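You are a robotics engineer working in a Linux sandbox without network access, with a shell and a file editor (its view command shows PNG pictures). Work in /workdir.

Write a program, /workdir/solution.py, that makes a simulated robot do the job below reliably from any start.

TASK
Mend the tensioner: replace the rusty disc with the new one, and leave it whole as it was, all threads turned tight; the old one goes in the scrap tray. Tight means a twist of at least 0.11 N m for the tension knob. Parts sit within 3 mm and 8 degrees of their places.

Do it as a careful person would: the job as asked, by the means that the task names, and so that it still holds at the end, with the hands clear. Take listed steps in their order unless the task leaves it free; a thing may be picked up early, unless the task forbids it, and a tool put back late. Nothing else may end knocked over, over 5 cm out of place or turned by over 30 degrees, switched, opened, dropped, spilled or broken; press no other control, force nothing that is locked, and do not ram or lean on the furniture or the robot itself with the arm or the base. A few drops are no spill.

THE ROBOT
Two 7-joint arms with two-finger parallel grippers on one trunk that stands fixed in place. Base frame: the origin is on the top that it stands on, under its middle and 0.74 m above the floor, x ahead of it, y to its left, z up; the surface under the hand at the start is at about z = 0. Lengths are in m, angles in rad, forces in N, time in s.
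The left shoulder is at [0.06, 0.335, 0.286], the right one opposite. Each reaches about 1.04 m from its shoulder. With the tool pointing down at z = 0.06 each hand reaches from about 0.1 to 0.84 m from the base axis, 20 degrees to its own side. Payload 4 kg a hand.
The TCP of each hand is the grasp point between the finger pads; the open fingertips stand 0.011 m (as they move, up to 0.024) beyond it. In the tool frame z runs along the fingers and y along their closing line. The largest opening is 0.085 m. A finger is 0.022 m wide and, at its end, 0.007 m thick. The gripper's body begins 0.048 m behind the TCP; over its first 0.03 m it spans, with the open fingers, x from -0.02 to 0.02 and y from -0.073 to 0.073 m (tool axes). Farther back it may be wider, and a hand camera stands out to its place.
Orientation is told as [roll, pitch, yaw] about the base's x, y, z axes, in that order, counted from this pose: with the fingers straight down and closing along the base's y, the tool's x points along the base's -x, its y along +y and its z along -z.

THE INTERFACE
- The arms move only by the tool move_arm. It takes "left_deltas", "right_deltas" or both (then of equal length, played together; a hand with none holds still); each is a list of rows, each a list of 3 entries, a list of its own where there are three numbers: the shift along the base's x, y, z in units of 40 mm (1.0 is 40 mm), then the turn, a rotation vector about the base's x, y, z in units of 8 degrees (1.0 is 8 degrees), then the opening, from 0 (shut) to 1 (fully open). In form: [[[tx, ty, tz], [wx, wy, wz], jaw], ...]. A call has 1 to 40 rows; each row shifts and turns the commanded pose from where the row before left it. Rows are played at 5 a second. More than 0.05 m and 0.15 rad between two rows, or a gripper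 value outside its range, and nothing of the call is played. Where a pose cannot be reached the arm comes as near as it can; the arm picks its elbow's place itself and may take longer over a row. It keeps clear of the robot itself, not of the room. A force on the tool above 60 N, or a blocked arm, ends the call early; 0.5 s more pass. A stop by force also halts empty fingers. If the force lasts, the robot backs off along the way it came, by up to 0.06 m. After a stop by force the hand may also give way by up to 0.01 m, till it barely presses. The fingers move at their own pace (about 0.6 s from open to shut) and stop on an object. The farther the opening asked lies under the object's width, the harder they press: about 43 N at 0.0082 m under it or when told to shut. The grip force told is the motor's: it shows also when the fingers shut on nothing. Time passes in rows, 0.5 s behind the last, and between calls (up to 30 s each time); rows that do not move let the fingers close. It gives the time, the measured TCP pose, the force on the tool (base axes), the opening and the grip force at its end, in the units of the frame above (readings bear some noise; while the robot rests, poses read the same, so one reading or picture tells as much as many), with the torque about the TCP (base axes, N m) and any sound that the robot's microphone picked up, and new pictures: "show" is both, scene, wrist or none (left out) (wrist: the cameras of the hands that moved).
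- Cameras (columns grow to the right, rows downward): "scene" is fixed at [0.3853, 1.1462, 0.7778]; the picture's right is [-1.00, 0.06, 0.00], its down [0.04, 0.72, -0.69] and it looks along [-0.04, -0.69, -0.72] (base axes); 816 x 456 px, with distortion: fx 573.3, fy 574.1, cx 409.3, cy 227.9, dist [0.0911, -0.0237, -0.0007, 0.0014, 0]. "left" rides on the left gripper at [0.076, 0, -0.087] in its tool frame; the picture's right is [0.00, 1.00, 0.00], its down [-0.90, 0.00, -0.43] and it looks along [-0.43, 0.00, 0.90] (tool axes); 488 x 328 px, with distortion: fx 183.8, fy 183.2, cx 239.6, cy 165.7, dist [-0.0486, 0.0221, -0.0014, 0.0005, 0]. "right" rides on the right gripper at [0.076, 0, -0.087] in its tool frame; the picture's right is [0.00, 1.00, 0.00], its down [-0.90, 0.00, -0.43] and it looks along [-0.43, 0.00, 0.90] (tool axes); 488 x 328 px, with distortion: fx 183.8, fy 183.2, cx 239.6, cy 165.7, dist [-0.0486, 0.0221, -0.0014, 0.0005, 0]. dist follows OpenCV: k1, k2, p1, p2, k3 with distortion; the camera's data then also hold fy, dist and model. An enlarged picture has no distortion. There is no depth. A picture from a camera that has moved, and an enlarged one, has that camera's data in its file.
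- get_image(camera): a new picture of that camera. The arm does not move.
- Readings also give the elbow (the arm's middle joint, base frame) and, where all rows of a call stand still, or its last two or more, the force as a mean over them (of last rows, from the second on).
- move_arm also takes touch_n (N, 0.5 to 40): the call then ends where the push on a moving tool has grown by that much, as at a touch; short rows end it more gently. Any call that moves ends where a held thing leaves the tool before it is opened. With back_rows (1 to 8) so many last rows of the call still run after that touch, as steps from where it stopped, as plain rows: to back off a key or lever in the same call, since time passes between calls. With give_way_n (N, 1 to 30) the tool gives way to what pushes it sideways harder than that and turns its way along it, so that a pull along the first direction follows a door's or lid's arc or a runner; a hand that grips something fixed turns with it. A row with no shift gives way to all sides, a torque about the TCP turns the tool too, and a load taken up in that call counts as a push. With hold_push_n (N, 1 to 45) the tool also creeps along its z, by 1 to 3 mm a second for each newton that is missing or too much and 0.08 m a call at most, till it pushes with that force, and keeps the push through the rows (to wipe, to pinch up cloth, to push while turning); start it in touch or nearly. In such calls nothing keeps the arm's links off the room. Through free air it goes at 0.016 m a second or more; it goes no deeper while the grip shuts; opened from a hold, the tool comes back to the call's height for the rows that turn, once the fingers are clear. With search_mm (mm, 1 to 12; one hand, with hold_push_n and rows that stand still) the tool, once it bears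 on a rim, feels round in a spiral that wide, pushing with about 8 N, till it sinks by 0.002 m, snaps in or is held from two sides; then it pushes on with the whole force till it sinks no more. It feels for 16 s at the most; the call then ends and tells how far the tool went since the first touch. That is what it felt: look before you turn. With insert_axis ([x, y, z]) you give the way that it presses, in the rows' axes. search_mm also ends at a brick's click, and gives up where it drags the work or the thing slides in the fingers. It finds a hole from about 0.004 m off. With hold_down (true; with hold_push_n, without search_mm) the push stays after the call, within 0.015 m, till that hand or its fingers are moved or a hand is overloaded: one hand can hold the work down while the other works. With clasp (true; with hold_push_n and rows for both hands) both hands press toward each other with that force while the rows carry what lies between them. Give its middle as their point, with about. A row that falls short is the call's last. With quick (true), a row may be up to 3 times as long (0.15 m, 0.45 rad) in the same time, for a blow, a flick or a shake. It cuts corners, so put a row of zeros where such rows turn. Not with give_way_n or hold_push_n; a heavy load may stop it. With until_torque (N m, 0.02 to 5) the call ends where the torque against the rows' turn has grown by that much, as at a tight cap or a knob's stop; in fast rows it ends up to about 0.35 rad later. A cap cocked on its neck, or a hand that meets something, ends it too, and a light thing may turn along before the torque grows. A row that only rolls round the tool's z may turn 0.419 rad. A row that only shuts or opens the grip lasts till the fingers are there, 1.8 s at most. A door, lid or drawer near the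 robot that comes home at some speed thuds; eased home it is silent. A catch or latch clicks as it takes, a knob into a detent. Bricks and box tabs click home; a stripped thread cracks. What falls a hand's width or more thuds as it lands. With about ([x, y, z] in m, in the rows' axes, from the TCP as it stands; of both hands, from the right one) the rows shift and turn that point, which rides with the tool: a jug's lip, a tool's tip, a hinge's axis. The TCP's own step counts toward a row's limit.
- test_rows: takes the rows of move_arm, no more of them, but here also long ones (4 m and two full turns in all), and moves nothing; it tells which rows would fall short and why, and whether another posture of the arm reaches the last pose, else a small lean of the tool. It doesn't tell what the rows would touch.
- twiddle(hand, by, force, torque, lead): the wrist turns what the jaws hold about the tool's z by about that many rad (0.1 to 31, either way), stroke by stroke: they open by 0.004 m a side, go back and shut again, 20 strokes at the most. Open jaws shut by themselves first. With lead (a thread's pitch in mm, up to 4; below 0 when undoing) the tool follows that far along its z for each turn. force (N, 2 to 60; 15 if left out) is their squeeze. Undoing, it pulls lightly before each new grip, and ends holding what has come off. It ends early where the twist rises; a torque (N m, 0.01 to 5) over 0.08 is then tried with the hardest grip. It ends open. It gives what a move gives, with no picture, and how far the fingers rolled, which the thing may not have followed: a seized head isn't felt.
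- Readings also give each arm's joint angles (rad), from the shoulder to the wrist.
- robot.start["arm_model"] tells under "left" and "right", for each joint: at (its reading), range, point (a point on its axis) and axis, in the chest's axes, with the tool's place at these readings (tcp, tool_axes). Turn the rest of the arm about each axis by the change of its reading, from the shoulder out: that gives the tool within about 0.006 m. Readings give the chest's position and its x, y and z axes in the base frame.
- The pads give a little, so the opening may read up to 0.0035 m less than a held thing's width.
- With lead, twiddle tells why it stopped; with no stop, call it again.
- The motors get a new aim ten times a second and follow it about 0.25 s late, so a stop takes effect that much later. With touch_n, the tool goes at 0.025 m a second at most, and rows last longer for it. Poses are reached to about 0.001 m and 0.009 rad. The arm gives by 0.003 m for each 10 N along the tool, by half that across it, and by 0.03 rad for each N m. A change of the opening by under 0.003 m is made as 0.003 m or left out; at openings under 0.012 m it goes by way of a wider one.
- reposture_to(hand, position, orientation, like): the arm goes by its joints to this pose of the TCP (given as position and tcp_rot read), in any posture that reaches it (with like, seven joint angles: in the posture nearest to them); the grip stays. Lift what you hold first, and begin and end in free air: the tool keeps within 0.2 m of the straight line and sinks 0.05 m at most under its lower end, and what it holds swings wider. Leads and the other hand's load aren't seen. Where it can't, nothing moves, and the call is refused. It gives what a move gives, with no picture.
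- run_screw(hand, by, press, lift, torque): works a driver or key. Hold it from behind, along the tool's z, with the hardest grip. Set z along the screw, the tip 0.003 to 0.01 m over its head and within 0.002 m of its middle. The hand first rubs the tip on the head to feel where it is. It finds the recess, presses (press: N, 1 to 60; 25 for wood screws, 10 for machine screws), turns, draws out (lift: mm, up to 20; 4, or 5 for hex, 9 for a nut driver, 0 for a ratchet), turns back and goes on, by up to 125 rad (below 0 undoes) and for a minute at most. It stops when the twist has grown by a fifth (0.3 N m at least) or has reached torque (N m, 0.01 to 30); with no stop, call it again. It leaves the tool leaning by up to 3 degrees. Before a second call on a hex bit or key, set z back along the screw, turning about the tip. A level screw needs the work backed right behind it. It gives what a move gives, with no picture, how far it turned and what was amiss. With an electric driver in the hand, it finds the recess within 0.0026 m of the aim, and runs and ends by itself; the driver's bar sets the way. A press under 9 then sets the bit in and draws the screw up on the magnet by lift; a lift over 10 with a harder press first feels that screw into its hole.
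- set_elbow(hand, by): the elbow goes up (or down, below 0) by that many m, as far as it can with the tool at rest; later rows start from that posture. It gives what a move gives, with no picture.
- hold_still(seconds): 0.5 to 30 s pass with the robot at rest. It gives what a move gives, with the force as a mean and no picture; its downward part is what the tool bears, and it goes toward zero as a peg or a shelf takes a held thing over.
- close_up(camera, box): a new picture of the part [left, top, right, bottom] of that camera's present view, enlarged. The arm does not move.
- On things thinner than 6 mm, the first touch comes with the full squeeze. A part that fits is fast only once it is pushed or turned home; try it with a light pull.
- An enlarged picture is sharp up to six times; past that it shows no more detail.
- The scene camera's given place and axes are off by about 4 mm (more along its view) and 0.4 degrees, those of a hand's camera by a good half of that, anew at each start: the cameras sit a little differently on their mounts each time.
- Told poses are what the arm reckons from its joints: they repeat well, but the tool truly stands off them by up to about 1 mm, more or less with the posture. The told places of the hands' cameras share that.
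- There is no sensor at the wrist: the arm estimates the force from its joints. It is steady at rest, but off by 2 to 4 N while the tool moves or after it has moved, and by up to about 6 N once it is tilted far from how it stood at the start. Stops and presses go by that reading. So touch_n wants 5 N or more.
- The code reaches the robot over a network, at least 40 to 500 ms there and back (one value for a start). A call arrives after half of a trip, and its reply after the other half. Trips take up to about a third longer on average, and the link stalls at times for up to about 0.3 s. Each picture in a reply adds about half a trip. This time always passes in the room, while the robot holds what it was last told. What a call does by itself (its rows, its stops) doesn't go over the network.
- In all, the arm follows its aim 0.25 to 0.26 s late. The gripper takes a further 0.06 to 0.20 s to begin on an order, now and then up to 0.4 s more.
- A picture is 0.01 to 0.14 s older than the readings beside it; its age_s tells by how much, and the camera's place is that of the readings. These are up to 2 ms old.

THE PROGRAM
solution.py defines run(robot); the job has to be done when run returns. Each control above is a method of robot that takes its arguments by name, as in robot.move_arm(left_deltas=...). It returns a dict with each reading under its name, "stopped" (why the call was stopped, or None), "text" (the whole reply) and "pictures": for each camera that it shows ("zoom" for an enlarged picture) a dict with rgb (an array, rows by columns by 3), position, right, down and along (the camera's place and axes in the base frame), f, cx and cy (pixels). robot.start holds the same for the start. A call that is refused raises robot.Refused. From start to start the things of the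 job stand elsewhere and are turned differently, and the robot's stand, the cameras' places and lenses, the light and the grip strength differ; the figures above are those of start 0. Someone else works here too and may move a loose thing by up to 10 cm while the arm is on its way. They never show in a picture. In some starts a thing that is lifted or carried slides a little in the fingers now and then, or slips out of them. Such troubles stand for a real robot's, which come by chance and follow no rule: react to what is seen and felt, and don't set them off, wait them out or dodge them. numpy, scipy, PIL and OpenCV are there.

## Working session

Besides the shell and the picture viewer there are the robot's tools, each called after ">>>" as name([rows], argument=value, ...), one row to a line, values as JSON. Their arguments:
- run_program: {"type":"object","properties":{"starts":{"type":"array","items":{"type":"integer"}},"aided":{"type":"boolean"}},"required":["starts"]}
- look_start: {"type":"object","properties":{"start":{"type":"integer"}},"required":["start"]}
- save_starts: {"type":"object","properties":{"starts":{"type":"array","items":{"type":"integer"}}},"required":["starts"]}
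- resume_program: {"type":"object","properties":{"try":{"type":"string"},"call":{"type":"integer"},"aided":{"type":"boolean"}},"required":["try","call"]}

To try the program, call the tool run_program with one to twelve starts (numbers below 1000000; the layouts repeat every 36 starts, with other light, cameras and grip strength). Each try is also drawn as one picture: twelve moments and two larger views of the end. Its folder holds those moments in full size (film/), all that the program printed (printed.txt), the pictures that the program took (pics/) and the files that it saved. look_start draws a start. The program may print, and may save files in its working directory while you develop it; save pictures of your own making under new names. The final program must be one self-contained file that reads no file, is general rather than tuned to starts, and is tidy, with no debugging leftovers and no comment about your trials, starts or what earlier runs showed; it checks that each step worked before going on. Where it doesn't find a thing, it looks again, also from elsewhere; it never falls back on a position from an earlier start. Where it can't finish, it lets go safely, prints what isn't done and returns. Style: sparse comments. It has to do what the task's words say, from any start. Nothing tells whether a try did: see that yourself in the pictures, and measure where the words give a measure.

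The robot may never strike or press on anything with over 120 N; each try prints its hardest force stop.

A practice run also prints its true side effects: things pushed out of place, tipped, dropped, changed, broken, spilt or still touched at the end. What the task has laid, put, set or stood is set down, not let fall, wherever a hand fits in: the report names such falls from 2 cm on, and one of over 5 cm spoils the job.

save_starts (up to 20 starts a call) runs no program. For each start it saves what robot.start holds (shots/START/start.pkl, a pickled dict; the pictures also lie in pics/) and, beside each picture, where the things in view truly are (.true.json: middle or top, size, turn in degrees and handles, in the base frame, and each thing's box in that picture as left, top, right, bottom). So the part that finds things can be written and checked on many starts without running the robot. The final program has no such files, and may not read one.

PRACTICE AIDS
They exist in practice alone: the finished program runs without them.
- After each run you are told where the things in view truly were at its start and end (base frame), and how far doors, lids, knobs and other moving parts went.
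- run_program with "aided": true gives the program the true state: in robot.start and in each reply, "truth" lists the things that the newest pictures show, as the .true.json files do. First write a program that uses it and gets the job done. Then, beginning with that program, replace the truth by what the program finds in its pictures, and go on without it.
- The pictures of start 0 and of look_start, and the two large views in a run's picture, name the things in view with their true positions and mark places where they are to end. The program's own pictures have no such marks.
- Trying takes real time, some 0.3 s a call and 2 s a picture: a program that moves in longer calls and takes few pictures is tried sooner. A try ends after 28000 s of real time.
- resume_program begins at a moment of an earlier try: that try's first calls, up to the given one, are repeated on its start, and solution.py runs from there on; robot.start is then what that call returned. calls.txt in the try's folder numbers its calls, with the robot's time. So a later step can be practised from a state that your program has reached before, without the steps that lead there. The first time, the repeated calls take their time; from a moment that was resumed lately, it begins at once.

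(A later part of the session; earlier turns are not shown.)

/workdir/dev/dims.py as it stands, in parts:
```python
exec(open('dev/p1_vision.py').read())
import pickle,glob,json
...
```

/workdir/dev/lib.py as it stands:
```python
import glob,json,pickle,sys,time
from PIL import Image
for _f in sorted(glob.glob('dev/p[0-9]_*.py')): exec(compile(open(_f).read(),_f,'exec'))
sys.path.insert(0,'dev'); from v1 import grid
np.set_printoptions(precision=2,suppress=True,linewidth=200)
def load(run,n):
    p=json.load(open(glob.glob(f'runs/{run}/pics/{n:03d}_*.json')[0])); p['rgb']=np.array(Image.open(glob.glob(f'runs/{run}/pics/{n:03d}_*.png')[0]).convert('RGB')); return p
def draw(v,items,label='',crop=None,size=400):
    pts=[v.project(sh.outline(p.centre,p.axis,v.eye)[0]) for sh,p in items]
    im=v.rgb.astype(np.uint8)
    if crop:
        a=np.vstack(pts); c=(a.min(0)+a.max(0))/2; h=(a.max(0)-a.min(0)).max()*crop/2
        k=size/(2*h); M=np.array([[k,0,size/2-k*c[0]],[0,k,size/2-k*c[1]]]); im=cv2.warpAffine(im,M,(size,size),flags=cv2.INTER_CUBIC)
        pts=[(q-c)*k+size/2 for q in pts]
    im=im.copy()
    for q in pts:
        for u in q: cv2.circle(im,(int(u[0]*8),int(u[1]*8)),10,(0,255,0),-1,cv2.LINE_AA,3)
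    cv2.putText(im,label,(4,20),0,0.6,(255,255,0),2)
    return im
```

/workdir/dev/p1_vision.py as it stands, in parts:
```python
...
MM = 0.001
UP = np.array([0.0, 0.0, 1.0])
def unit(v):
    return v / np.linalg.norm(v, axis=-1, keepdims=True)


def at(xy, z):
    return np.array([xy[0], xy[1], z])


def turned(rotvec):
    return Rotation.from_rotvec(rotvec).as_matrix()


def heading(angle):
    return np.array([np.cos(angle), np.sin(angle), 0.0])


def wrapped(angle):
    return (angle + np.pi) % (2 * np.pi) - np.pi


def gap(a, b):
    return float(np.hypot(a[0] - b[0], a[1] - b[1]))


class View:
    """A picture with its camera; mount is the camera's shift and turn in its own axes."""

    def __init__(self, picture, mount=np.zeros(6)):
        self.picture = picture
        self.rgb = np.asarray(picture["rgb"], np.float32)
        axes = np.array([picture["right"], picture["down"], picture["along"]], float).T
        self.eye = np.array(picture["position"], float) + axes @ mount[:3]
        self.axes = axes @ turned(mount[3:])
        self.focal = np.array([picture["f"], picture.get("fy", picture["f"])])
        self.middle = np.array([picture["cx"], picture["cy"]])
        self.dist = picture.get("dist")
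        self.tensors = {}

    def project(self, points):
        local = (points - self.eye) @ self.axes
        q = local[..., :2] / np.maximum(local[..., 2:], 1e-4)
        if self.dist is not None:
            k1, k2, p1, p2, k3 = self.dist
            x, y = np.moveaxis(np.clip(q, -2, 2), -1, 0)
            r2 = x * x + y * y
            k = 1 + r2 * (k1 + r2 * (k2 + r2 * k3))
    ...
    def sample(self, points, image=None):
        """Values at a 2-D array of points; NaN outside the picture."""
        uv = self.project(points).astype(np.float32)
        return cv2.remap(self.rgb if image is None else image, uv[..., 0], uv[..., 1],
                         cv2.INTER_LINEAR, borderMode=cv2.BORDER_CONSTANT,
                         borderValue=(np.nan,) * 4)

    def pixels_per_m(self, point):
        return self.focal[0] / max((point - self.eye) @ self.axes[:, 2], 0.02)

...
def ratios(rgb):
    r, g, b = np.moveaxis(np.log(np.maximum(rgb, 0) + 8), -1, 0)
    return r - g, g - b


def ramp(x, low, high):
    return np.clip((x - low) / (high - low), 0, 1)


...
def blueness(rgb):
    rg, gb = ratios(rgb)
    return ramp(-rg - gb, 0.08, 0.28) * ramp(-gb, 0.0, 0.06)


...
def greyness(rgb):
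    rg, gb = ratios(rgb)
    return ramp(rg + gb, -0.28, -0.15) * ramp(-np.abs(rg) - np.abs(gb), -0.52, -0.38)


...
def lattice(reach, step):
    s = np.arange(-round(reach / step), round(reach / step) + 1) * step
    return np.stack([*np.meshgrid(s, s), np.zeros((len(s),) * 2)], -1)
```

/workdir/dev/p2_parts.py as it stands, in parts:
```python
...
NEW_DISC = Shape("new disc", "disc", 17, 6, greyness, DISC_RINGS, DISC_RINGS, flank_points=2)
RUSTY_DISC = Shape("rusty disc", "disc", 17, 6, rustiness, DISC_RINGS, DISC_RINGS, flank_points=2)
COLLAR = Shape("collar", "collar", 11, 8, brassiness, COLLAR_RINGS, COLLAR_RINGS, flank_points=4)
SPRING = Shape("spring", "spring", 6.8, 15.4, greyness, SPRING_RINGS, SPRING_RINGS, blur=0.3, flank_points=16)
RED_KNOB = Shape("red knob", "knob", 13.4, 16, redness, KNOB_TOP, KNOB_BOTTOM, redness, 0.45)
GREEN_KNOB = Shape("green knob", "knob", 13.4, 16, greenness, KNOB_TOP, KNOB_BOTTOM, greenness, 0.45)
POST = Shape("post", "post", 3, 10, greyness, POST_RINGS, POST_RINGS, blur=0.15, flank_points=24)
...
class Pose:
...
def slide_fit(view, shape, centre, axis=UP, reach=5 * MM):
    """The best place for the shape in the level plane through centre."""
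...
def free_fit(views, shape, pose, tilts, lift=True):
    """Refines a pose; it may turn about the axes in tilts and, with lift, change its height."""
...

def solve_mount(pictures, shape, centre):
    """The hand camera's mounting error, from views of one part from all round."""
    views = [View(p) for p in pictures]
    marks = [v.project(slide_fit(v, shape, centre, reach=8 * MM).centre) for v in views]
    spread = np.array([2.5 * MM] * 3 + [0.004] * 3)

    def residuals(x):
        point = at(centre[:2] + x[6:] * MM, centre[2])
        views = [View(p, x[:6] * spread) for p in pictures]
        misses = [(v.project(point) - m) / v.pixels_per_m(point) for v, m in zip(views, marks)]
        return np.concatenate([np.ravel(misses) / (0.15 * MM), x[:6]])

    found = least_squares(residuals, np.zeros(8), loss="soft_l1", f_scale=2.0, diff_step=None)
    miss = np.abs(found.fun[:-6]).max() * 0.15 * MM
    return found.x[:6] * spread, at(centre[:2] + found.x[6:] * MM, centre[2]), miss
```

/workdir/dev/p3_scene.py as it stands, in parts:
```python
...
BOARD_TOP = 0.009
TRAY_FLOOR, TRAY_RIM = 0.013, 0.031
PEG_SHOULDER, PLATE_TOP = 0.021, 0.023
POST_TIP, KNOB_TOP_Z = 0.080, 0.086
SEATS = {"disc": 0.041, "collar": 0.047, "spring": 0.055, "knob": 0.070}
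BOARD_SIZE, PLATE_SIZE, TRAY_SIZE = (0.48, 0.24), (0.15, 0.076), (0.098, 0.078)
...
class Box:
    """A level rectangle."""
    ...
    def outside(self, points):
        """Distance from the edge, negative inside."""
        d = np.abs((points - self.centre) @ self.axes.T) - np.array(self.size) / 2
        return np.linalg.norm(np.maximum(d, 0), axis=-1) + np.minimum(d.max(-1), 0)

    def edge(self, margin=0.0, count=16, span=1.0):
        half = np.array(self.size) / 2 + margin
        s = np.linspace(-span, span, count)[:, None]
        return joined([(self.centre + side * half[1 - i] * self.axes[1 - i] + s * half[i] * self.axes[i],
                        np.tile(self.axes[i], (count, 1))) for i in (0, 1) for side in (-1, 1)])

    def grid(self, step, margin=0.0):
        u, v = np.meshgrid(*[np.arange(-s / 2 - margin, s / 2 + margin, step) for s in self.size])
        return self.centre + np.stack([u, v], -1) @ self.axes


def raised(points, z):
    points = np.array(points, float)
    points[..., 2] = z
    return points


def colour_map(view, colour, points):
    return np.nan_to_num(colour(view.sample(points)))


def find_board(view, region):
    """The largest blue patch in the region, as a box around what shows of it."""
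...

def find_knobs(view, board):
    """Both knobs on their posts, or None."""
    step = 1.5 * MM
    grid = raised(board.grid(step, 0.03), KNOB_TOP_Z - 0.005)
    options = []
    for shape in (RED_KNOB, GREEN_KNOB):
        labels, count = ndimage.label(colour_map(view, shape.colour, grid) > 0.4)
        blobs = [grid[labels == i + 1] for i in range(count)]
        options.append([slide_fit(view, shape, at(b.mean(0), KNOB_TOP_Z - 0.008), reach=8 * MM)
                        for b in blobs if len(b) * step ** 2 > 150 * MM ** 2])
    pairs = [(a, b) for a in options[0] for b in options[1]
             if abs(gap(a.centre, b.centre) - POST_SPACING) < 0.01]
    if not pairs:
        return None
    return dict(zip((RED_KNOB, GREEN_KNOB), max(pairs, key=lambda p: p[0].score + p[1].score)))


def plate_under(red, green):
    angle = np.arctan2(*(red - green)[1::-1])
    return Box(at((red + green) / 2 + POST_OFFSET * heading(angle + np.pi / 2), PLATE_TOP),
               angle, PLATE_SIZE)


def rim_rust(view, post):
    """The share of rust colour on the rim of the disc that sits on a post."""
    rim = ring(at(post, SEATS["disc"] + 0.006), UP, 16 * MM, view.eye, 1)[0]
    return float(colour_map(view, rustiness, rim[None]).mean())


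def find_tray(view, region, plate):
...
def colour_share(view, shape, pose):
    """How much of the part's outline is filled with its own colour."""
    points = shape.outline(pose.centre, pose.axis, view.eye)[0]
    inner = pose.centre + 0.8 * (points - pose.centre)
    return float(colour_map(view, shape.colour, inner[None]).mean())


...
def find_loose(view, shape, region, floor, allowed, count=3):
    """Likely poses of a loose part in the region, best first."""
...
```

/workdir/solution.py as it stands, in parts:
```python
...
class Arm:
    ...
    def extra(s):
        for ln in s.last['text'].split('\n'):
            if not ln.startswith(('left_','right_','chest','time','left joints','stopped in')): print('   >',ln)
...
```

```bash
cd /workdir; python3 - <<'E'
s=open('dev/p1_vision.py').read()
s=s.replace('def __init__(self, picture, mount=np.zeros(6)):','def __init__(self, picture, mount=np.zeros(6), gains=np.ones(3)):')
s=s.replace('self.rgb = np.asarray(picture["rgb"], np.float32)','self.rgb = (picture["rgb"] * gains).astype(np.float32)')
s=s.replace('ramp(-rg - gb, 0.08, 0.28) * ramp(-gb, 0.0, 0.06)','ramp(-rg - gb, 0.04, 0.2) * ramp(-gb, 0.0, 0.06)')
s=s.replace('ramp(rg + gb, -0.28, -0.15)','ramp(rg + gb, -0.2, -0.08)')
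open('dev/p1_vision.py','w').write(s)
s=open('dev/p2_parts.py').read()
s=s.replace('def solve_mount(pictures, shape, centre):','def solve_mount(pictures, gains, shape, centre):')
s=s.replace('''    views = [View(p) for p in pictures]
    marks''','''    views = [View(p, gains=gains) for p in pictures]
    marks''')
s=s.replace(''', f_scale=2.0, diff_step=None)''',''', f_scale=2.0)''')
s=s.replace('''        views = [View(p, x[:6] * spread) for p in pictures]
        misses''','''        for view in views:
            view.place(x[:6] * spread)
        misses''')
open('dev/p2_parts.py','w').write(s)
s=open('dev/p1_vision.py').read()
s=s.replace('''        axes = np.array([picture["right"], picture["down"], picture["along"]], float).T
        self.eye = np.array(picture["position"], float) + axes @ mount[:3]
        self.axes = axes @ turned(mount[3:])
''','')
s=s.replace('''        self.tensors = {}

''','''        self.tensors = {}
        self.place(mount)

    def place(self, mount):
        axes = np.array([self.picture[k] for k in ("right", "down", "along")], float).T
        self.eye = np.array(self.picture["position"], float) + axes @ mount[:3]
        self.axes = axes @ turned(mount[3:])

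''')
open('dev/p1_vision.py','w').write(s)
s=open('dev/p3_scene.py').read()
s=s.replace('''def find_knobs(''','''def white_balance(view, board):
    """Channel gains that give the board its usual blue."""
    rgb = view.sample(board.grid(4 * MM, -0.01)).reshape(-1, 3)
    rgb = rgb[(np.nan_to_num(blueness(rgb)) > 0.5) & (rgb.sum(1) > 90)]
    if len(rgb) < 100:
        return np.ones(3)
    rg, gb = np.median(ratios(rgb), axis=1)
    return np.exp(np.clip([-0.16 - rg, 0.0, gb + 0.17], -0.15, 0.15))


def find_knobs(''')
open('dev/p3_scene.py','w').write(s)
E
cat > dev/p4_hand.py <<'E'


TOOL_DOWN = np.diag([-1.0, 1.0, -1.0])
FULL_OPENING = 0.085
FINGER_HALF_WIDTH, FINGER_THICKNESS = 0.011, 0.0075
WRIST_OFFSET, NEAREST_WRIST = 0.31, 0.255


class Trouble(Exception):
    """A step went wrong and may be tried again."""


class Lost(Trouble):
    """The part has left the fingers."""


class GiveUp(Exception):
    """The job cannot go on."""


def tip_reach(opening):
    """How far the fingertips stand beyond the TCP."""
    return float(np.interp(opening, [0.012, 0.022, 0.034, 0.05, 0.068, 0.085],
                           [0.024, 0.0237, 0.0228, 0.0205, 0.0165, 0.0106]))


def tool_axes(yaw, lean=np.zeros(3)):
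    return turned(lean) @ turned(yaw * UP) @ TOOL_DOWN


def lean_to(axis):
    """The rotation vector that takes the vertical to this axis."""
    pivot = np.cross(UP, axis)
    size = np.linalg.norm(pivot)
    return pivot * np.arctan2(size, axis[2]) / size if size > 1e-9 else np.zeros(3)


def yaw_and_lean(axes):
    lean = lean_to(-axes[:, 2])
    level = turned(-lean) @ axes @ TOOL_DOWN
    return float(np.arctan2(level[1, 0], level[0, 0])), lean


def hand_clearance(position, axes, opening, points):
    """The least distance between the hand and a cloud of points."""
    local = (points - position) @ axes
    local[:, 1] = np.abs(local[:, 1])
    tip, half = tip_reach(opening), opening / 2
    blocks = np.array([
        [-0.011, half, tip - 0.04, 0.011, half + FINGER_THICKNESS, tip],
        [-0.011, half, tip - 0.04, 0.011, half + 0.014, tip - 0.014],
        [-0.020, half, tip - 0.08, 0.020, half + 0.025, tip - 0.036],
        [-0.020, 0.0, -0.20, 0.020, min(0.073, half + 0.048), tip - 0.06],
        [-0.045, 0.0, -0.20, 0.045, 0.05, -0.06],
        [0.045, 0.0, -0.20, 0.105, 0.03, -0.07]])
    beyond = np.maximum(blocks[:, None, :3] - local, local - blocks[:, None, 3:])
    return float((np.linalg.norm(np.maximum(beyond, 0), axis=-1)
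                  + np.minimum(beyond.max(-1), 0)).min())


class Hand:
    """The left arm and its camera."""

    def __init__(self, robot):
        self.robot = robot
        self.reply = robot.start
        self.aim, self.aim_axes = self.position, self.axes
        self.opening = min(self.width, FULL_OPENING)
        self.shoulder = (np.array(robot.start["chest position"])
                         + np.array(robot.start["arm_model"]["left"]["point"][1]))
        self.mount, self.gains = np.zeros(6), np.ones(3)
        self.lens = View(robot.start["pictures"]["left"])
        self.lens_place = (self.lens.eye - self.position) @ self.axes
        self.lens_axes = self.axes.T @ self.lens.axes

    @property
    def position(self):
        return np.array(self.reply["left_position"])

    @property
    def axes(self):
        return Rotation.from_euler("xyz", self.reply["left_tcp_rot"]).as_matrix() @ TOOL_DOWN

    @property
    def yaw(self):
        return yaw_and_lean(self.aim_axes)[0]

    @property
    def width(self):
        return self.reply["left_grip_width"]

    def bearing(self, point):
        return float(np.arctan2(*(point - self.shoulder)[1::-1]))

    def wrist_roll(self, position, yaw):
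        """The last joint's angle that a pose would take, and the turn that leads there."""
        roll = self.reply["left_joint angles"][6]
        roll += wrapped(self.bearing(position) - self.bearing(self.aim))
        target = wrapped(roll - wrapped(yaw - self.yaw))
        return target, roll - target

    def lean_to_reach(self, position):
        """Near the shoulder the elbow cannot fold enough, so the fingers must point inward."""
        outward = heading(self.bearing(position))
        for angle in np.radians(np.arange(0, 40, 1.0)):
            axis = np.cos(angle) * UP + np.sin(angle) * outward
            if np.linalg.norm(position + WRIST_OFFSET * axis - self.shoulder) >= NEAREST_WRIST:
                break
        return lean_to(axis)

    def move(self, position=None, axes=None, opening=None, step=0.03, rest=0, **options):
        """A straight move; returns whether it ran to its end."""
        position = self.aim if position is None else np.array(position, float)
        axes = self.aim_axes if axes is None else axes
        if opening is not None:
            self.opening = float(np.clip(opening, 0, FULL_OPENING))
        (yaw0, lean0), (yaw1, lean1) = yaw_and_lean(self.aim_axes), yaw_and_lean(axes)
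        turn = wrapped(yaw1 - yaw0)
        if abs(turn) > 0.3:
            turn = self.wrist_roll(position, yaw1)[1]
        shift = position - self.aim
        count = int(max(1, np.ceil(np.linalg.norm(shift) / step),
                        np.ceil((abs(turn) + np.linalg.norm(lean1 - lean0)) / 0.14)))
        path = [(self.aim + s * shift, tool_axes(yaw0 + s * turn, lean0 + s * (lean1 - lean0)))
                for s in np.linspace(0, 1, count + 1)]
        path += path[-1:] * rest
        return all(self.play(path[i:i + 41], options) for i in range(0, len(path) - 1, 40))

    def play(self, path, options):
        rows = [[((b[0] - a[0]) / 0.04).tolist(),
                 (Rotation.from_matrix(b[1] @ a[1].T).as_rotvec() / np.radians(8)).tolist(),
                 self.opening / FULL_OPENING] for a, b in zip(path, path[1:])]
        self.reply = self.robot.move_arm(left_deltas=rows, **options)
        aim, axes = path[-1]
        shift = aim - path[0][0]
        if self.reply["stopped"] and np.linalg.norm(shift) > 1e-6:
            aim = aim + unit(shift) * ((self.position - aim) @ unit(shift))
        # The arm settles a little off its aim each time, so the readings only trim it.
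        slip = self.position - aim
        twist = Rotation.from_matrix(self.axes @ axes.T).as_rotvec()
        reached = np.linalg.norm(slip) < 3 * MM and np.linalg.norm(twist) < 0.03
        trust = 0.3 if reached else 1.0
        self.aim, self.aim_axes = aim + trust * slip, turned(trust * twist) @ axes
        dbg_move(self, path, options)  # DBG
        return reached and not self.reply["stopped"]

    def twiddle(self, **options):
        """Turns the knob between the jaws; returns why it stopped and how far it rolled."""
        self.reply = self.robot.twiddle(hand="left", **options)
        self.aim, self.aim_axes = self.position, self.axes
        self.opening = min(self.width, FULL_OPENING)
        dbg('twiddle', options, self.position * 1000, self.width, self.reply.get("fingers rolled"), self.reply["stopped"], [l for l in self.reply["text"].split("\n") if not l.startswith(("left", "right", "chest", "time", "stopped", "head"))])  # DBG
        return self.reply["stopped"] or "", abs(self.reply.get("fingers rolled", 0.0))

    def picture(self):
        reply = self.robot.get_image(camera="left")
        dbg_picture(self, reply)  # DBG
        return View(reply["pictures"]["left"], self.mount, self.gains)

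    def look(self, points, margin):
        """An enlarged picture that holds the points with a margin around them."""
        self.lens.eye = self.position + self.axes @ self.lens_place
        self.lens.axes = self.axes @ self.lens_axes
        points = np.reshape(points, (-1, 3))
        uv = self.lens.project(points)
        pad = margin * np.array([[self.lens.pixels_per_m(p)] for p in points])
        frame = np.array(self.lens.rgb.shape[1::-1], float)
        low, high = np.clip((uv - pad).min(0), 0, frame), np.clip((uv + pad).max(0), 0, frame)
        size = frame * np.clip(((high - low) / frame).max(), 1 / 6, 1)
        corner = np.clip((low + high - size) / 2, 0, frame - size)
        box = [int(round(v)) for v in (*corner, *(corner + size))]
        reply = self.robot.close_up(camera="left", box=box)
        dbg_picture(self, reply)  # DBG
        return View(reply["pictures"]["zoom"], self.mount, self.gains)
E
cat > dev/p5_job.py <<'E'


TRAVEL_Z, OVERVIEW_Z = 0.128, 0.30
JAW_PLAY, SQUEEZE = 0.012, 0.009
THREAD_PITCH, THREAD_TURNS, TIGHT_TORQUE = 1.0, 6.0, 0.28
SEEN = 0.3


def grip_width(shape):
    return 2 * min(shape.radius, 13 if shape.kind == "knob" else np.inf) * MM


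def columns(points):
    """Fills the room under each point, down to the board."""
    points = np.reshape(points, (-1, 3))
    return np.vstack([raised(points, BOARD_TOP + s * (points[:, 2] - BOARD_TOP))
                      for s in np.linspace(0.1, 1, 8)])


def hoop(centre, radius, z):
    return np.array([at(centre, z) + radius * heading(a) for a in np.arange(16) * np.pi / 8])


class Job:
    def __init__(self, robot):
        self.robot = robot
        self.hand = Hand(robot)
        self.board = self.plate = self.tray = None
        self.knob = self.post = self.other_post = None
        self.lying = {}
        self.held = self.in_hand = None
        self.todo = []

    # Getting about

    @property
    def usual_yaw(self):
        """Across the board, with the camera on the side away from the leaflet."""
        angle = self.board.angle
        if np.cos(angle - self.hand.bearing(self.board.centre)) < 0:
            angle += np.pi
        return wrapped(angle - np.pi / 2)

    def go(self, position=None, axes=None, **options):
        done = self.hand.move(position, axes, **options)
        if self.held and self.hand.width < 0.7 * grip_width(self.held):
            self.held = None
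            raise Lost("it slipped out of the fingers")
        return done

    def rise(self, z=TRAVEL_Z):
        if self.hand.aim[2] < z - 0.004:
            self.go(at(self.hand.aim, z), step=0.015)

    def travel(self, position, axes, opening=None):
        """Up, across and down to a place at or over the travelling height."""
        self.rise()
        for _ in range(3):
            if self.go(position, axes, opening=opening):
                return
        raise Trouble("a place could not be reached")

    def obstacles(self, without=None):
        parts = [self.plate.edge(count=24)[0], self.plate.grid(0.012).reshape(-1, 3),
                 hoop(self.other_post, 0.016, KNOB_TOP_Z)]
        if without is None or without in self.lying:
            parts.append(hoop(self.post, 0.016, SEATS["spring"]))
            parts.append(hoop(self.post, 0.007, POST_TIP))
        if self.tray:
            parts.append(self.tray.edge(count=20)[0])
        parts += [hoop(p.centre, s.radius * MM, p.centre[2] + s.height / 2 * MM)
                  for s, p in self.lying.items() if s is not without]
        return columns(np.vstack(parts))

    def best_axes(self, target, axis, reach, opening, points):
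        """Tool axes along axis that keep the hand clearest with its fingertips at the target."""
        def merit(yaw):
            axes = tool_axes(yaw, lean_to(axis))
            position = target + reach * axis
            clear = min(hand_clearance(position + rise * UP, axes, opening, points)
                        for rise in (0.0, 0.02))
            at_limit = abs(self.hand.wrist_roll(position, yaw)[0]) > 2.85
            return min(clear, 8 * MM) / MM - abs(wrapped(yaw - self.usual_yaw)) - 5 * at_limit

        yaw = max(self.usual_yaw + np.radians(np.arange(-180, 180, 10)), key=merit)
        return tool_axes(yaw, lean_to(axis))

    # Finding things

    def find_the_board(self):
        region = Box(at(self.hand.shoulder + [0.35, 0.15, 0], BOARD_TOP), 0.0, (1.1, 1.1))
        seen = [find_board(View(self.robot.start["pictures"][c]), region) for c in ("left", "scene")]
        places = [b.centre for b in sorted(filter(None, seen), key=lambda b: -np.prod(b.size))]
        places += [self.hand.shoulder + 0.4 * heading(a) for a in (0.6, 1.1)]
        for place in places:
            for _ in range(3):
                self.travel(at(place, OVERVIEW_Z), tool_axes(self.hand.bearing(place) - 1.2))
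                view = self.hand.picture()
                board = find_board(view, region)
                if board is None:
                    break
                place = board.centre
                if np.abs(np.array(board.size) - BOARD_SIZE).max() < 0.04:
                    self.board = Box(board.centre, board.angle, BOARD_SIZE)
                    self.hand.gains = white_balance(view, board)
                    return
        raise GiveUp("the repair board was not found")

    def overviews(self):
        """Pictures of the whole board, each from another place."""
        for shift in ((0, 0), (0.07, 0.03), (-0.04, -0.03)):
            place = self.board.centre + shift[0] * heading(self.usual_yaw + np.pi / 2)
            self.travel(at(place + shift[1] * heading(self.usual_yaw), OVERVIEW_Z),
                        tool_axes(self.usual_yaw))
            yield self.hand.look(self.board.edge()[0], 0.025)

    @property
    def bench(self):
        return Box(self.board.centre, self.board.angle, tuple(np.array(BOARD_SIZE) + 0.1))

    def floor(self, points):
        z = np.where(self.board.outside(points) < 0, BOARD_TOP, 0.0)
        z = np.where(self.plate.outside(points) < 0, PLATE_TOP, z)
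        return np.where(self.tray.outside(points) < 0, TRAY_FLOOR, z) if self.tray else z

    def off_the_posts(self, points):
        return np.min([np.linalg.norm((points - p)[..., :2], axis=-1)
                       for p in (self.post, self.other_post)], axis=0) > 0.014

    def survey(self):
        for view in self.overviews():
            knobs = find_knobs(view, self.board)
            if knobs is None:
                continue
            rust = {shape: rim_rust(view, pose.centre) for shape, pose in knobs.items()}
            other, self.knob = sorted(rust, key=rust.get)
            self.post, self.other_post = (at(knobs[k].centre, 0) for k in (self.knob, other))
            self.plate = plate_under(knobs[RED_KNOB].centre, knobs[GREEN_KNOB].centre)
            self.tray = find_tray(view, self.bench, self.plate)
            discs = find_loose(view, NEW_DISC, self.bench, lambda p: PEG_SHOULDER,
                               lambda p: self.plate.outside(p) > 0)
            dbg('survey', rust.values(), self.post, self.tray, discs[:1])  # DBG
            if rust[self.knob] > rust[other] + 0.15 and self.tray and discs and discs[0].score > 0.4:
                self.lying[NEW_DISC] = discs[0]
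                return
        raise GiveUp("the rusty disc, the new disc and the tray were not all found")

    def calibrate(self):
        """Looks at the knob from all round to learn how the camera sits on the hand."""
        centre = at(self.post, KNOB_TOP_Z - 0.008)
        pictures = []
        for turn, ahead, aside in ((0, 0.04, 0.045), (0, 0.04, -0.045), (-2.2, 0, 0),
                                   (-1.1, 0, 0), (0.8, 0, 0), (0, 0, 0)):
            yaw = self.usual_yaw + turn
            place = self.post + ahead * heading(yaw) + aside * heading(yaw + np.pi / 2)
            self.travel(at(place, TRAVEL_Z), tool_axes(yaw), 0.05)
            view = self.hand.look(centre, 0.024)
            if slide_fit(view, self.knob, centre, reach=8 * MM).score < SEEN:
                raise Trouble("the knob is not where it was")
            pictures.append(view.picture)
        mount, centre, miss = solve_mount(pictures, self.hand.gains, self.knob, centre)
        dbg('mount', mount * 1000, 'miss', miss * 1000, centre * 1000)  # DBG
        if miss > 0.8 * MM:
            raise Trouble("the views of the knob disagree")
        self.hand.mount = mount
        self.shift_post(centre)

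    def shift_post(self, place):
        shift = at(place, 0) - self.post
        self.post, self.other_post = self.post + shift, self.other_post + shift
        self.plate.centre = self.plate.centre + shift

    def seat(self, shape):
        return at(self.post, SEATS[shape.kind] + shape.height / 2 * MM)

    def view_of_post(self, opening=None):
        yaw = self.usual_yaw
        self.travel(at(self.post + 0.015 * heading(yaw), TRAVEL_Z), tool_axes(yaw), opening)
        return self.hand.look([at(self.post, SEATS["disc"]), at(self.post, POST_TIP)], 0.024)

    def seated(self, view, shape):
        """The part's pose if it sits in its place on the post."""
        pose = slide_fit(view, shape, self.seat(shape), reach=3 * MM)
        share = colour_share(view, shape, pose)
        dbg_fit('seated', view, shape, pose, share)  # DBG
        return pose if pose.score > SEEN and share > 0.3 else None

    def measure_post(self, view):
        pose = slide_fit(view, POST, at(self.post, POST_TIP - POST.height / 2 * MM), reach=6 * MM)
        dbg_fit('post', view, POST, pose)  # DBG
        if pose.score < SEEN:
            raise Trouble("the post is not where it was")
        self.shift_post(pose.centre)

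    def inspect(self, shape, guess):
        """A loose part's pose from two close views, or None if it isn't there."""
        yaw, views = self.usual_yaw, []
        for ahead in (0.055, -0.03):
            place = at(guess.centre + ahead * heading(yaw), TRAVEL_Z)
            self.travel(place, tool_axes(yaw, self.hand.lean_to_reach(place)), 0.06)
            views.append(self.hand.look(guess.centre, shape.radius * MM + 0.014))
        poses = [slide_fit(views[0], shape, guess.centre, guess.axis, 9 * MM)]
        pose = free_fit(views, shape, poses[0], np.eye(3)[:2])
        share = colour_share(views[0], shape, pose)
        dbg_fit('inspect', views[0], shape, pose, share)  # DBG
        dbg_fit('inspect', views[1], shape, pose, share)  # DBG
        if pose.score < SEEN or share < 0.4:
            return None
        if pose.tilt < np.radians(4):
            pose = free_fit(views, shape, Pose(pose.centre, UP), [])
            for rest in (float(self.floor(pose.centre)), PEG_SHOULDER):
                if abs(pose.centre[2] - shape.height / 2 * MM - rest) < 2 * MM:
                    return free_fit(views[:1], shape,
                                    Pose(at(pose.centre, rest + shape.height / 2 * MM), UP), [], False)
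        return pose

    def locate(self, shape):
        """Finds a loose part: where it was last seen, else anywhere on the bench."""
        pose = self.inspect(shape, self.lying[shape]) if shape in self.lying else None
        views = self.overviews()
        while pose is None:
            view = next(views, None)
            if view is None:
                raise GiveUp(f"the {shape.name} was not found")
            guesses = find_loose(view, shape, self.bench, self.floor, self.off_the_posts)
            dbg('guesses', shape.name, guesses)  # DBG
            pose = next(filter(None, (self.inspect(shape, g) for g in guesses)), None)
        self.lying[shape] = pose
        return pose

    # Picking up

    def grasp(self, shape, pose, under):
        """Closes on an upright part, with the fingertips this far under its lower face."""
        width = grip_width(shape)
        tips = pose.centre - (shape.height / 2 * MM + under) * pose.axis
        reach, opening = tip_reach(width), width + JAW_PLAY
        axes = self.best_axes(tips, pose.axis, reach, opening, self.obstacles(shape))
        goal = tips + reach * pose.axis
        self.travel(at(goal, TRAVEL_Z), axes, opening)
        near = goal + (shape.height * MM + 0.008) * UP
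        if near[2] < TRAVEL_Z and not self.go(near, step=0.005, touch_n=10):
            raise Trouble("the way to it is blocked")
        view = self.hand.look(pose.centre, shape.radius * MM + 0.008)
        again = slide_fit(view, shape, pose.centre, pose.axis, 4 * MM)
        dbg_fit('near', view, shape, again)  # DBG
        if again.score < 0.8 * SEEN:
            raise Trouble("it is no longer there")
        if not self.go(goal + again.centre - pose.centre, step=0.003, touch_n=8):
            if self.hand.position[2] > goal[2] + 2 * MM:
                raise Trouble("the fingers did not get down around it")
        self.go(opening=width - SQUEEZE, rest=1)
        if abs(self.hand.width - width) > 3 * MM:
            self.go(opening=opening, rest=1)
            raise Trouble("the grip missed it")
        self.take_hold(shape, again)

    def take_hold(self, shape, pose):
        """Notes how the part sits in the fingers, while its height is still known."""
        view = self.hand.look(pose.centre, shape.radius * MM + 0.008)
        pose = slide_fit(view, shape, pose.centre, pose.axis, 2.5 * MM)
        dbg_fit('gripped', view, shape, pose)  # DBG
        self.held = shape
        self.note_in_hand(pose)

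    def note_in_hand(self, pose):
        self.in_hand = Pose((pose.centre - self.hand.position) @ self.hand.axes,
                            pose.axis @ self.hand.axes, pose.score)

    def held_pose(self):
        return Pose(self.hand.position + self.hand.axes @ self.in_hand.centre,
                    self.hand.axes @ self.in_hand.axis)

    def check_hold(self):
        """Looks at the held part and notes whether it has slid or turned in the fingers."""
        shape, before = self.held, self.held_pose()
        view = self.hand.look(before.centre, shape.radius * MM + 0.008)
        level = slide_fit(view, shape, before.centre, before.axis, 6 * MM)
        free = free_fit([view], shape, level, [self.hand.axes[:, 1]])
        dbg_fit('hold', view, shape, level, (level.centre - before.centre) @ self.hand.axes * 1000, 'free', (free.centre - before.centre) @ self.hand.axes * 1000, np.degrees(free.tilt), free.score)  # DBG
        if gap(level.centre, before.centre) < 0.8 * MM and free.score < level.score + 0.06:
            self.note_in_hand(level)
            return True
        self.note_in_hand(free)
        return False

    def lift_off_post(self):
        for _ in range(3):
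            if self.go(at(self.hand.aim, TRAVEL_Z), step=0.004, touch_n=10):
                return
            self.go(self.hand.aim - 2 * MM * UP)
        self.let_go()
        raise Trouble("it sticks on the post")

    def let_go(self, play=JAW_PLAY):
        width, self.held = grip_width(self.held), None
        self.go(opening=width + play, rest=1)

    def pick_up(self, shape):
        pose = self.locate(shape)
        if pose.tilt > np.radians(30):
            raise GiveUp(f"the {shape.name} lies on its side")
        on_peg = pose.centre[2] - shape.height / 2 * MM > self.floor(pose.centre) + 6 * MM
        self.grasp(shape, pose, 0.5 * MM if on_peg else -1.5 * MM)
        self.go(self.hand.aim + 0.015 * pose.axis, step=0.004)
        del self.lying[shape]
        self.rise()

    def take_from_post(self, shape, pose):
        self.grasp(shape, pose, 0.5 * MM if shape.kind == "disc" else -1.8 * MM)
        self.lift_off_post()

    # Setting down

    def lowest(self, axes):
        """How far the fingers or the held part reach under the TCP."""
        width = grip_width(self.held)
        corners = [[x * FINGER_HALF_WIDTH, y * (width / 2 + FINGER_THICKNESS), tip_reach(width)]
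                   for x in (-1, 1) for y in (-1, 1)]
        upright = abs((axes @ self.in_hand.axis)[2])
        part = (self.held.height / 2 * upright
                + self.held.radius * np.sqrt(max(0.0, 1 - upright ** 2))) * MM
        return max(-(corners @ axes[2]).min(), part - axes[2] @ self.in_hand.centre)

    def set_down(self, place, axes, play=JAW_PLAY):
        shape = self.held
        goal = at(place - axes @ self.in_hand.centre, place[2] + self.lowest(axes))
        self.travel(at(goal, TRAVEL_Z), axes)
        free = self.go(goal + 0.008 * UP, step=0.005, touch_n=10)
        for _ in range(3):
            if free:
                self.go(goal - 0.005 * UP, step=0.001, touch_n=6)
            if not free or self.hand.position[2] < goal[2] + 2.5 * MM:
                break
        if self.hand.position[2] > goal[2] + 0.007:
            self.rise()
            raise Trouble("something is in the way")
        self.lying[shape] = self.held_pose()
        self.let_go(play)
        self.go(self.hand.aim - 0.03 * axes[:, 2], step=0.01)

    def parking_places(self):
        spots = self.board.grid(0.008, -0.03).reshape(-1, 3)
        points = self.obstacles()[:, :2]
        room = np.array([np.linalg.norm(points - s[:2], axis=1).min() for s in spots])
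        cost = (np.linalg.norm((spots - self.post)[:, :2], axis=1)
                + 8 * np.maximum(0.048 - room, 0)
                + 2 * np.maximum(0.05 + self.board.outside(spots), 0)
                + 8 * np.maximum(0.27 - np.linalg.norm((spots - self.hand.shoulder)[:, :2], axis=1), 0))
        while cost.min() < 1:
            spot = spots[cost.argmin()]
            cost[np.linalg.norm(spots - spot, axis=1) < 0.04] = np.inf
            yield spot

    def park(self):
        width = grip_width(self.held)
        for spot in self.parking_places():
            axes = self.best_axes(spot, UP, tip_reach(width), width + JAW_PLAY, self.obstacles())
            self.travel(at(spot, TRAVEL_Z), axes)
            patch = spot + lattice(0.018, 0.002)
            clear = colour_map(self.hand.look(spot, 0.035), blueness, patch).mean()
            dbg('park', spot, clear)  # DBG
            if clear > 0.5:
                self.check_hold()
                return self.set_down(spot, self.upright_axes(axes))
        raise GiveUp("there is no free place on the board")

    def upright_axes(self, axes):
        """Turns the tool axes so that the held part stands upright."""
        return turned(-lean_to(axes @ self.in_hand.axis)) @ axes

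    def find_the_tray(self):
        place = at(self.tray.centre, TRAVEL_Z + 0.03)
        self.travel(place, tool_axes(self.usual_yaw, self.hand.lean_to_reach(place)))
        view = self.hand.look(self.tray.edge()[0], 0.02)
        tray = find_tray(view, Box(self.tray.centre, 0.0, (0.1, 0.1)), self.plate)
        dbg('tray', tray)  # DBG
        if tray is None:
            tray = next(filter(None, (find_tray(v, self.bench, self.plate)
                                      for v in self.overviews())), None)
            if tray is None:
                raise GiveUp("the scrap tray was not found")
        moved, self.tray = gap(tray.centre, self.tray.centre) > 0.015, tray
        return view if not moved else self.find_the_tray()

    def discard(self):
        self.find_the_tray()
        self.check_hold()
        place, width = at(self.tray.centre, TRAY_FLOOR), grip_width(self.held)
        axis = turned(self.hand.lean_to_reach(place + tip_reach(width) * UP)) @ UP
        axes = self.best_axes(place + 0.005 * UP, axis, tip_reach(width), width + 0.008,
                              self.obstacles())
        self.set_down(place, axes, 0.008)

    def in_tray(self):
        view = self.find_the_tray()
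        inside = Box(at(self.tray.centre, TRAY_FLOOR), self.tray.angle, TRAY_SIZE)
        poses = find_loose(view, RUSTY_DISC, inside, self.floor, lambda p: inside.outside(p) < -0.01)
        dbg('in tray', poses[:1])  # DBG
        return bool(poses) and poses[0].score > SEEN

    # Onto the post

    def thread_onto_post(self):
        """Lowers the held part over the tip of the post."""
        shape = self.held
        self.measure_post(self.view_of_post())
        self.check_hold()
        for attempt in range(4):
            axes = self.upright_axes(tool_axes(self.usual_yaw))
            at_tip = at(self.post, POST_TIP + shape.height / 2 * MM) - axes @ self.in_hand.centre
            self.go(at_tip + 0.004 * UP, axes, step=0.006)
            if not self.check_hold():
                continue
            self.go(at_tip - 0.0035 * UP, step=0.001, touch_n=6)
            dbg('thread', attempt, (self.hand.position - at_tip) * 1000)  # DBG
            if self.hand.position[2] < at_tip[2] - 2 * MM:
                return
            self.measure_post(self.view_of_post())
        self.rise()
        raise Trouble("it does not go onto the post")

    def slide_down_post(self):
        shape = self.held
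        goal = self.hand.aim + (self.seat(shape)[2] - self.held_pose().centre[2]) * UP
        for _ in range(4):
            self.go(goal - 0.003 * UP, step=0.002, touch_n=7)
            dbg('slide', (self.hand.position - goal) * 1000)  # DBG
            if self.hand.position[2] < goal[2] + 2 * MM:
                return
        if shape.kind != "knob":
            raise Trouble("it does not slide down the post")

    # The thread

    def go_around_knob(self, top):
        goal = at(self.post, top - self.knob.height * MM + 1.5 * MM + tip_reach(0.026))
        axes = tool_axes(self.usual_yaw)
        self.travel(at(self.post, TRAVEL_Z), axes, grip_width(self.knob) + JAW_PLAY)
        if not self.go(goal, step=0.004, touch_n=8):
            raise Trouble("the fingers did not get down around the knob")

    def unscrew(self):
        self.go_around_knob(KNOB_TOP_Z)
        for _ in range(8):
            stop, _ = self.hand.twiddle(by=-31, force=40, lead=-THREAD_PITCH)
            if "come off" in stop:
                break
        else:
            raise Trouble("the knob does not come off")
        self.hand.opening = grip_width(self.knob) - SQUEEZE
        self.held = self.knob
        rise = tip_reach(0.026) + 1.5 * MM - self.knob.height / 2 * MM
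        self.note_in_hand(Pose(self.hand.position - rise * UP, UP))
        self.lift_off_post()

    def screw_down(self):
        self.held = None
        firm = 0
        for _ in range(10):
            stop, rolled = self.hand.twiddle(by=31, force=25, lead=THREAD_PITCH, torque=TIGHT_TORQUE)
            firm = firm + 1 if "torque" in stop else 0
            if firm >= 2 and rolled < 0.3:
                return
        raise Trouble("the knob does not get tight")

    # The steps

    def retry(self, what, step, *args, tries=5):
        for _ in range(tries):
            try:
                return step(*args)
            except Trouble as trouble:
                print(f"{what}: {trouble}")
                dbg('TROUBLE', what, trouble)  # DBG
        raise GiveUp(f"{what} failed {tries} times")

    def prepare(self):
        self.survey()
        self.calibrate()

    def remove_knob(self):
        if not self.held:
            self.unscrew()
        self.park()

    def remove(self, shape):
        if not self.held:
            view = self.view_of_post(0.05)
            self.measure_post(view)
            pose = self.seated(view, shape)
            if pose:
                self.take_from_post(shape, pose)
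            elif shape is RUSTY_DISC:
                self.pick_up(shape)
            else:
                self.locate(shape)
                return
        if shape is RUSTY_DISC:
            self.discard()
            if not self.in_tray():
                raise Trouble("it is not in the tray")
        else:
            self.park()

    def install(self, shape):
        if not self.held:
            self.pick_up(shape)
        self.thread_onto_post()
        self.slide_down_post()
        if shape is self.knob:
            self.screw_down()
        else:
            self.let_go()
        if not self.seated(self.view_of_post(), shape):
            raise GiveUp("it is not in its place")

    def mend(self):
        self.find_the_board()
        self.retry("finding the parts", self.prepare)
        steps = [("take off the knob", self.remove_knob)]
        steps += [(f"take off the {s.name}", self.remove, s) for s in (SPRING, COLLAR, RUSTY_DISC)]
        steps += [(f"put on the {s.name}", self.install, s) for s in (NEW_DISC, COLLAR, SPRING, self.knob)]
        for step in steps:
            dbg('STEP', step[0])  # DBG
            self.retry(*step)
        self.rise(0.2)


def run(robot):
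    job = Job(robot)
    dbg_start(job)  # DBG
    try:
        job.mend()
        print("Done.")
    except GiveUp as reason:
        print(f"Not done: {reason}")
    dbg_end(job)  # DBG
E
cat > dev/dbg.py <<'E'

import pickle as _pk
np.set_printoptions(precision=2, suppress=True, linewidth=250)
_D = dict(f=None, fits=[], n=0, truth=None, job=None, calls=0)
def _s(a):
    if isinstance(a, Pose): return f"[{np.round(a.centre*1000,1)} ax{np.round(a.axis,2)} s{a.score:.2f}]"
    if isinstance(a, Box): return f"[box {np.round(a.centre[:2]*1000,1)} {np.degrees(a.angle):.0f}]"
    if isinstance(a, (float, np.floating)): return f"{a:.3g}"
    if isinstance(a, list): return '(' + ' '.join(_s(x) for x in a) + ')'
    return str(a)
def dbg(*a):
    if _D['f'] is None: _D['f'] = open('dbg.txt', 'w')
    t = _D['job'].hand.reply['time'] if _D['job'] else 0
    _D['f'].write(f"{t:6.1f} c{_D['calls']} " + ' '.join(_s(x) for x in a) + '\n'); _D['f'].flush()
def dbg_start(job):
    _D['job'] = job
    class W:
        def __init__(s, r): s.r = r; s.start = r.start; s.Refused = r.Refused
        def __getattr__(s, n):
            def f(**k):
                _D['calls'] += 1
                return getattr(s.r, n)(**k)
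            return f
    job.robot = job.hand.robot = W(job.robot)
def dbg_move(h, path, options):
    r = h.reply
    x = [l for l in r["text"].split("\n") if not l.startswith(("left_", "right", "chest", "time", "stopped", "head", "left joints"))]
    dbg('   mv', np.round(h.position*1000,1), 'err', np.round((h.position-path[-1][0])*1000,1), 'yaw %.2f lean %.0f'%(h.yaw, np.degrees(np.linalg.norm(yaw_and_lean(h.axes)[1]))), 'w %.1f'%(h.width*1000), 'F', r['left_wrist_force'], 'j7', r['left_joint angles'][6], options or '', (r['stopped'] or '')[:90], x or '')
def dbg_picture(h, reply):
    _D['n'] += 1; _D['truth'] = reply.get('truth')
    p = list(reply['pictures'].values())[0]; p['n'] = _D['n']
def dbg_fit(tag, view, shape, pose, *more):
    names = {'new disc': 'disc', 'collar': 'pressure collar', 'spring': 'tension spring', 'red knob': 'tension knob', 'rusty disc': 'rusty disc'}
    T = [t for t in _D['truth'] or [] if t['name'] == names.get(shape.name)]
    e = ''
    if T:
        t = min(T, key=lambda t: np.linalg.norm(np.array(t['centre']) - pose.centre))
        e = f"E{np.round((pose.centre - t['centre'])*1000,1)} tilt{t['tilt']}"
    dbg(f"#{view.picture.get('n')}", tag, shape.name, pose, e, *more)
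    _D['fits'].append((tag, view.picture.get('n'), shape.name, pose.centre, pose.axis, pose.score, _D['job'].hand.mount, _D['job'].hand.gains, _D['job'].hand.position, _D['job'].hand.axes, _D['truth']))
    _pk.dump(_D['fits'], open('fits.pkl', 'wb'))
def dbg_end(job):
    dbg('END')
E
cat > dev/build.py <<'E'
import glob,sys,re
src=''.join(open(f).read() for f in sorted(glob.glob('dev/p[0-9]_*.py')))
if len(sys.argv)>1 and sys.argv[1]=='final':
    src=''.join(l for l in src.splitlines(True) if not l.rstrip().endswith('# DBG'))
else:
    src+=open('dev/dbg.py').read()
    for f in sys.argv[1:]: src+=open(f).read()
compile(src,'solution.py','exec'); open('solution.py','w').write(src); print(len(src.splitlines()),'lines')
E
python3 dev/build.py; python3 dev/t4.py | head -3
```

```text
1210 lines
0:1/3 1:3/48 2:4/5 3:7/24 4:6/9 5:3/3 6:3/3 7:12/2 8:4/4 9:4/7 10:14/11 11:5/7 12:21/9 13:5/4 14:1/6 16:7/7 17:4/3 18:3/6 19:6/9 20:2/5 21:31/7 22:19/6 23:6/5 25:4/6 26:6/8 27:1/26 28:4/2 30:13/5 31:5/2 32:30/14 33:3/8 34:35/4 35:8/5 51:16/2
t1/ B 2 [475.1 236.3] plate 0.7 rust 0.89 0.00 tray 4.4 0 disc ['2/0.58', '21/0.25', '423/0.24'] 1.6s
t10 B 6 [474.65 234.8 ] plate 3.9 rust 0.86 0.00 tray 3.3 1 disc ['4/0.66', '365/0.32', '388/0.24'] 0.5s
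```

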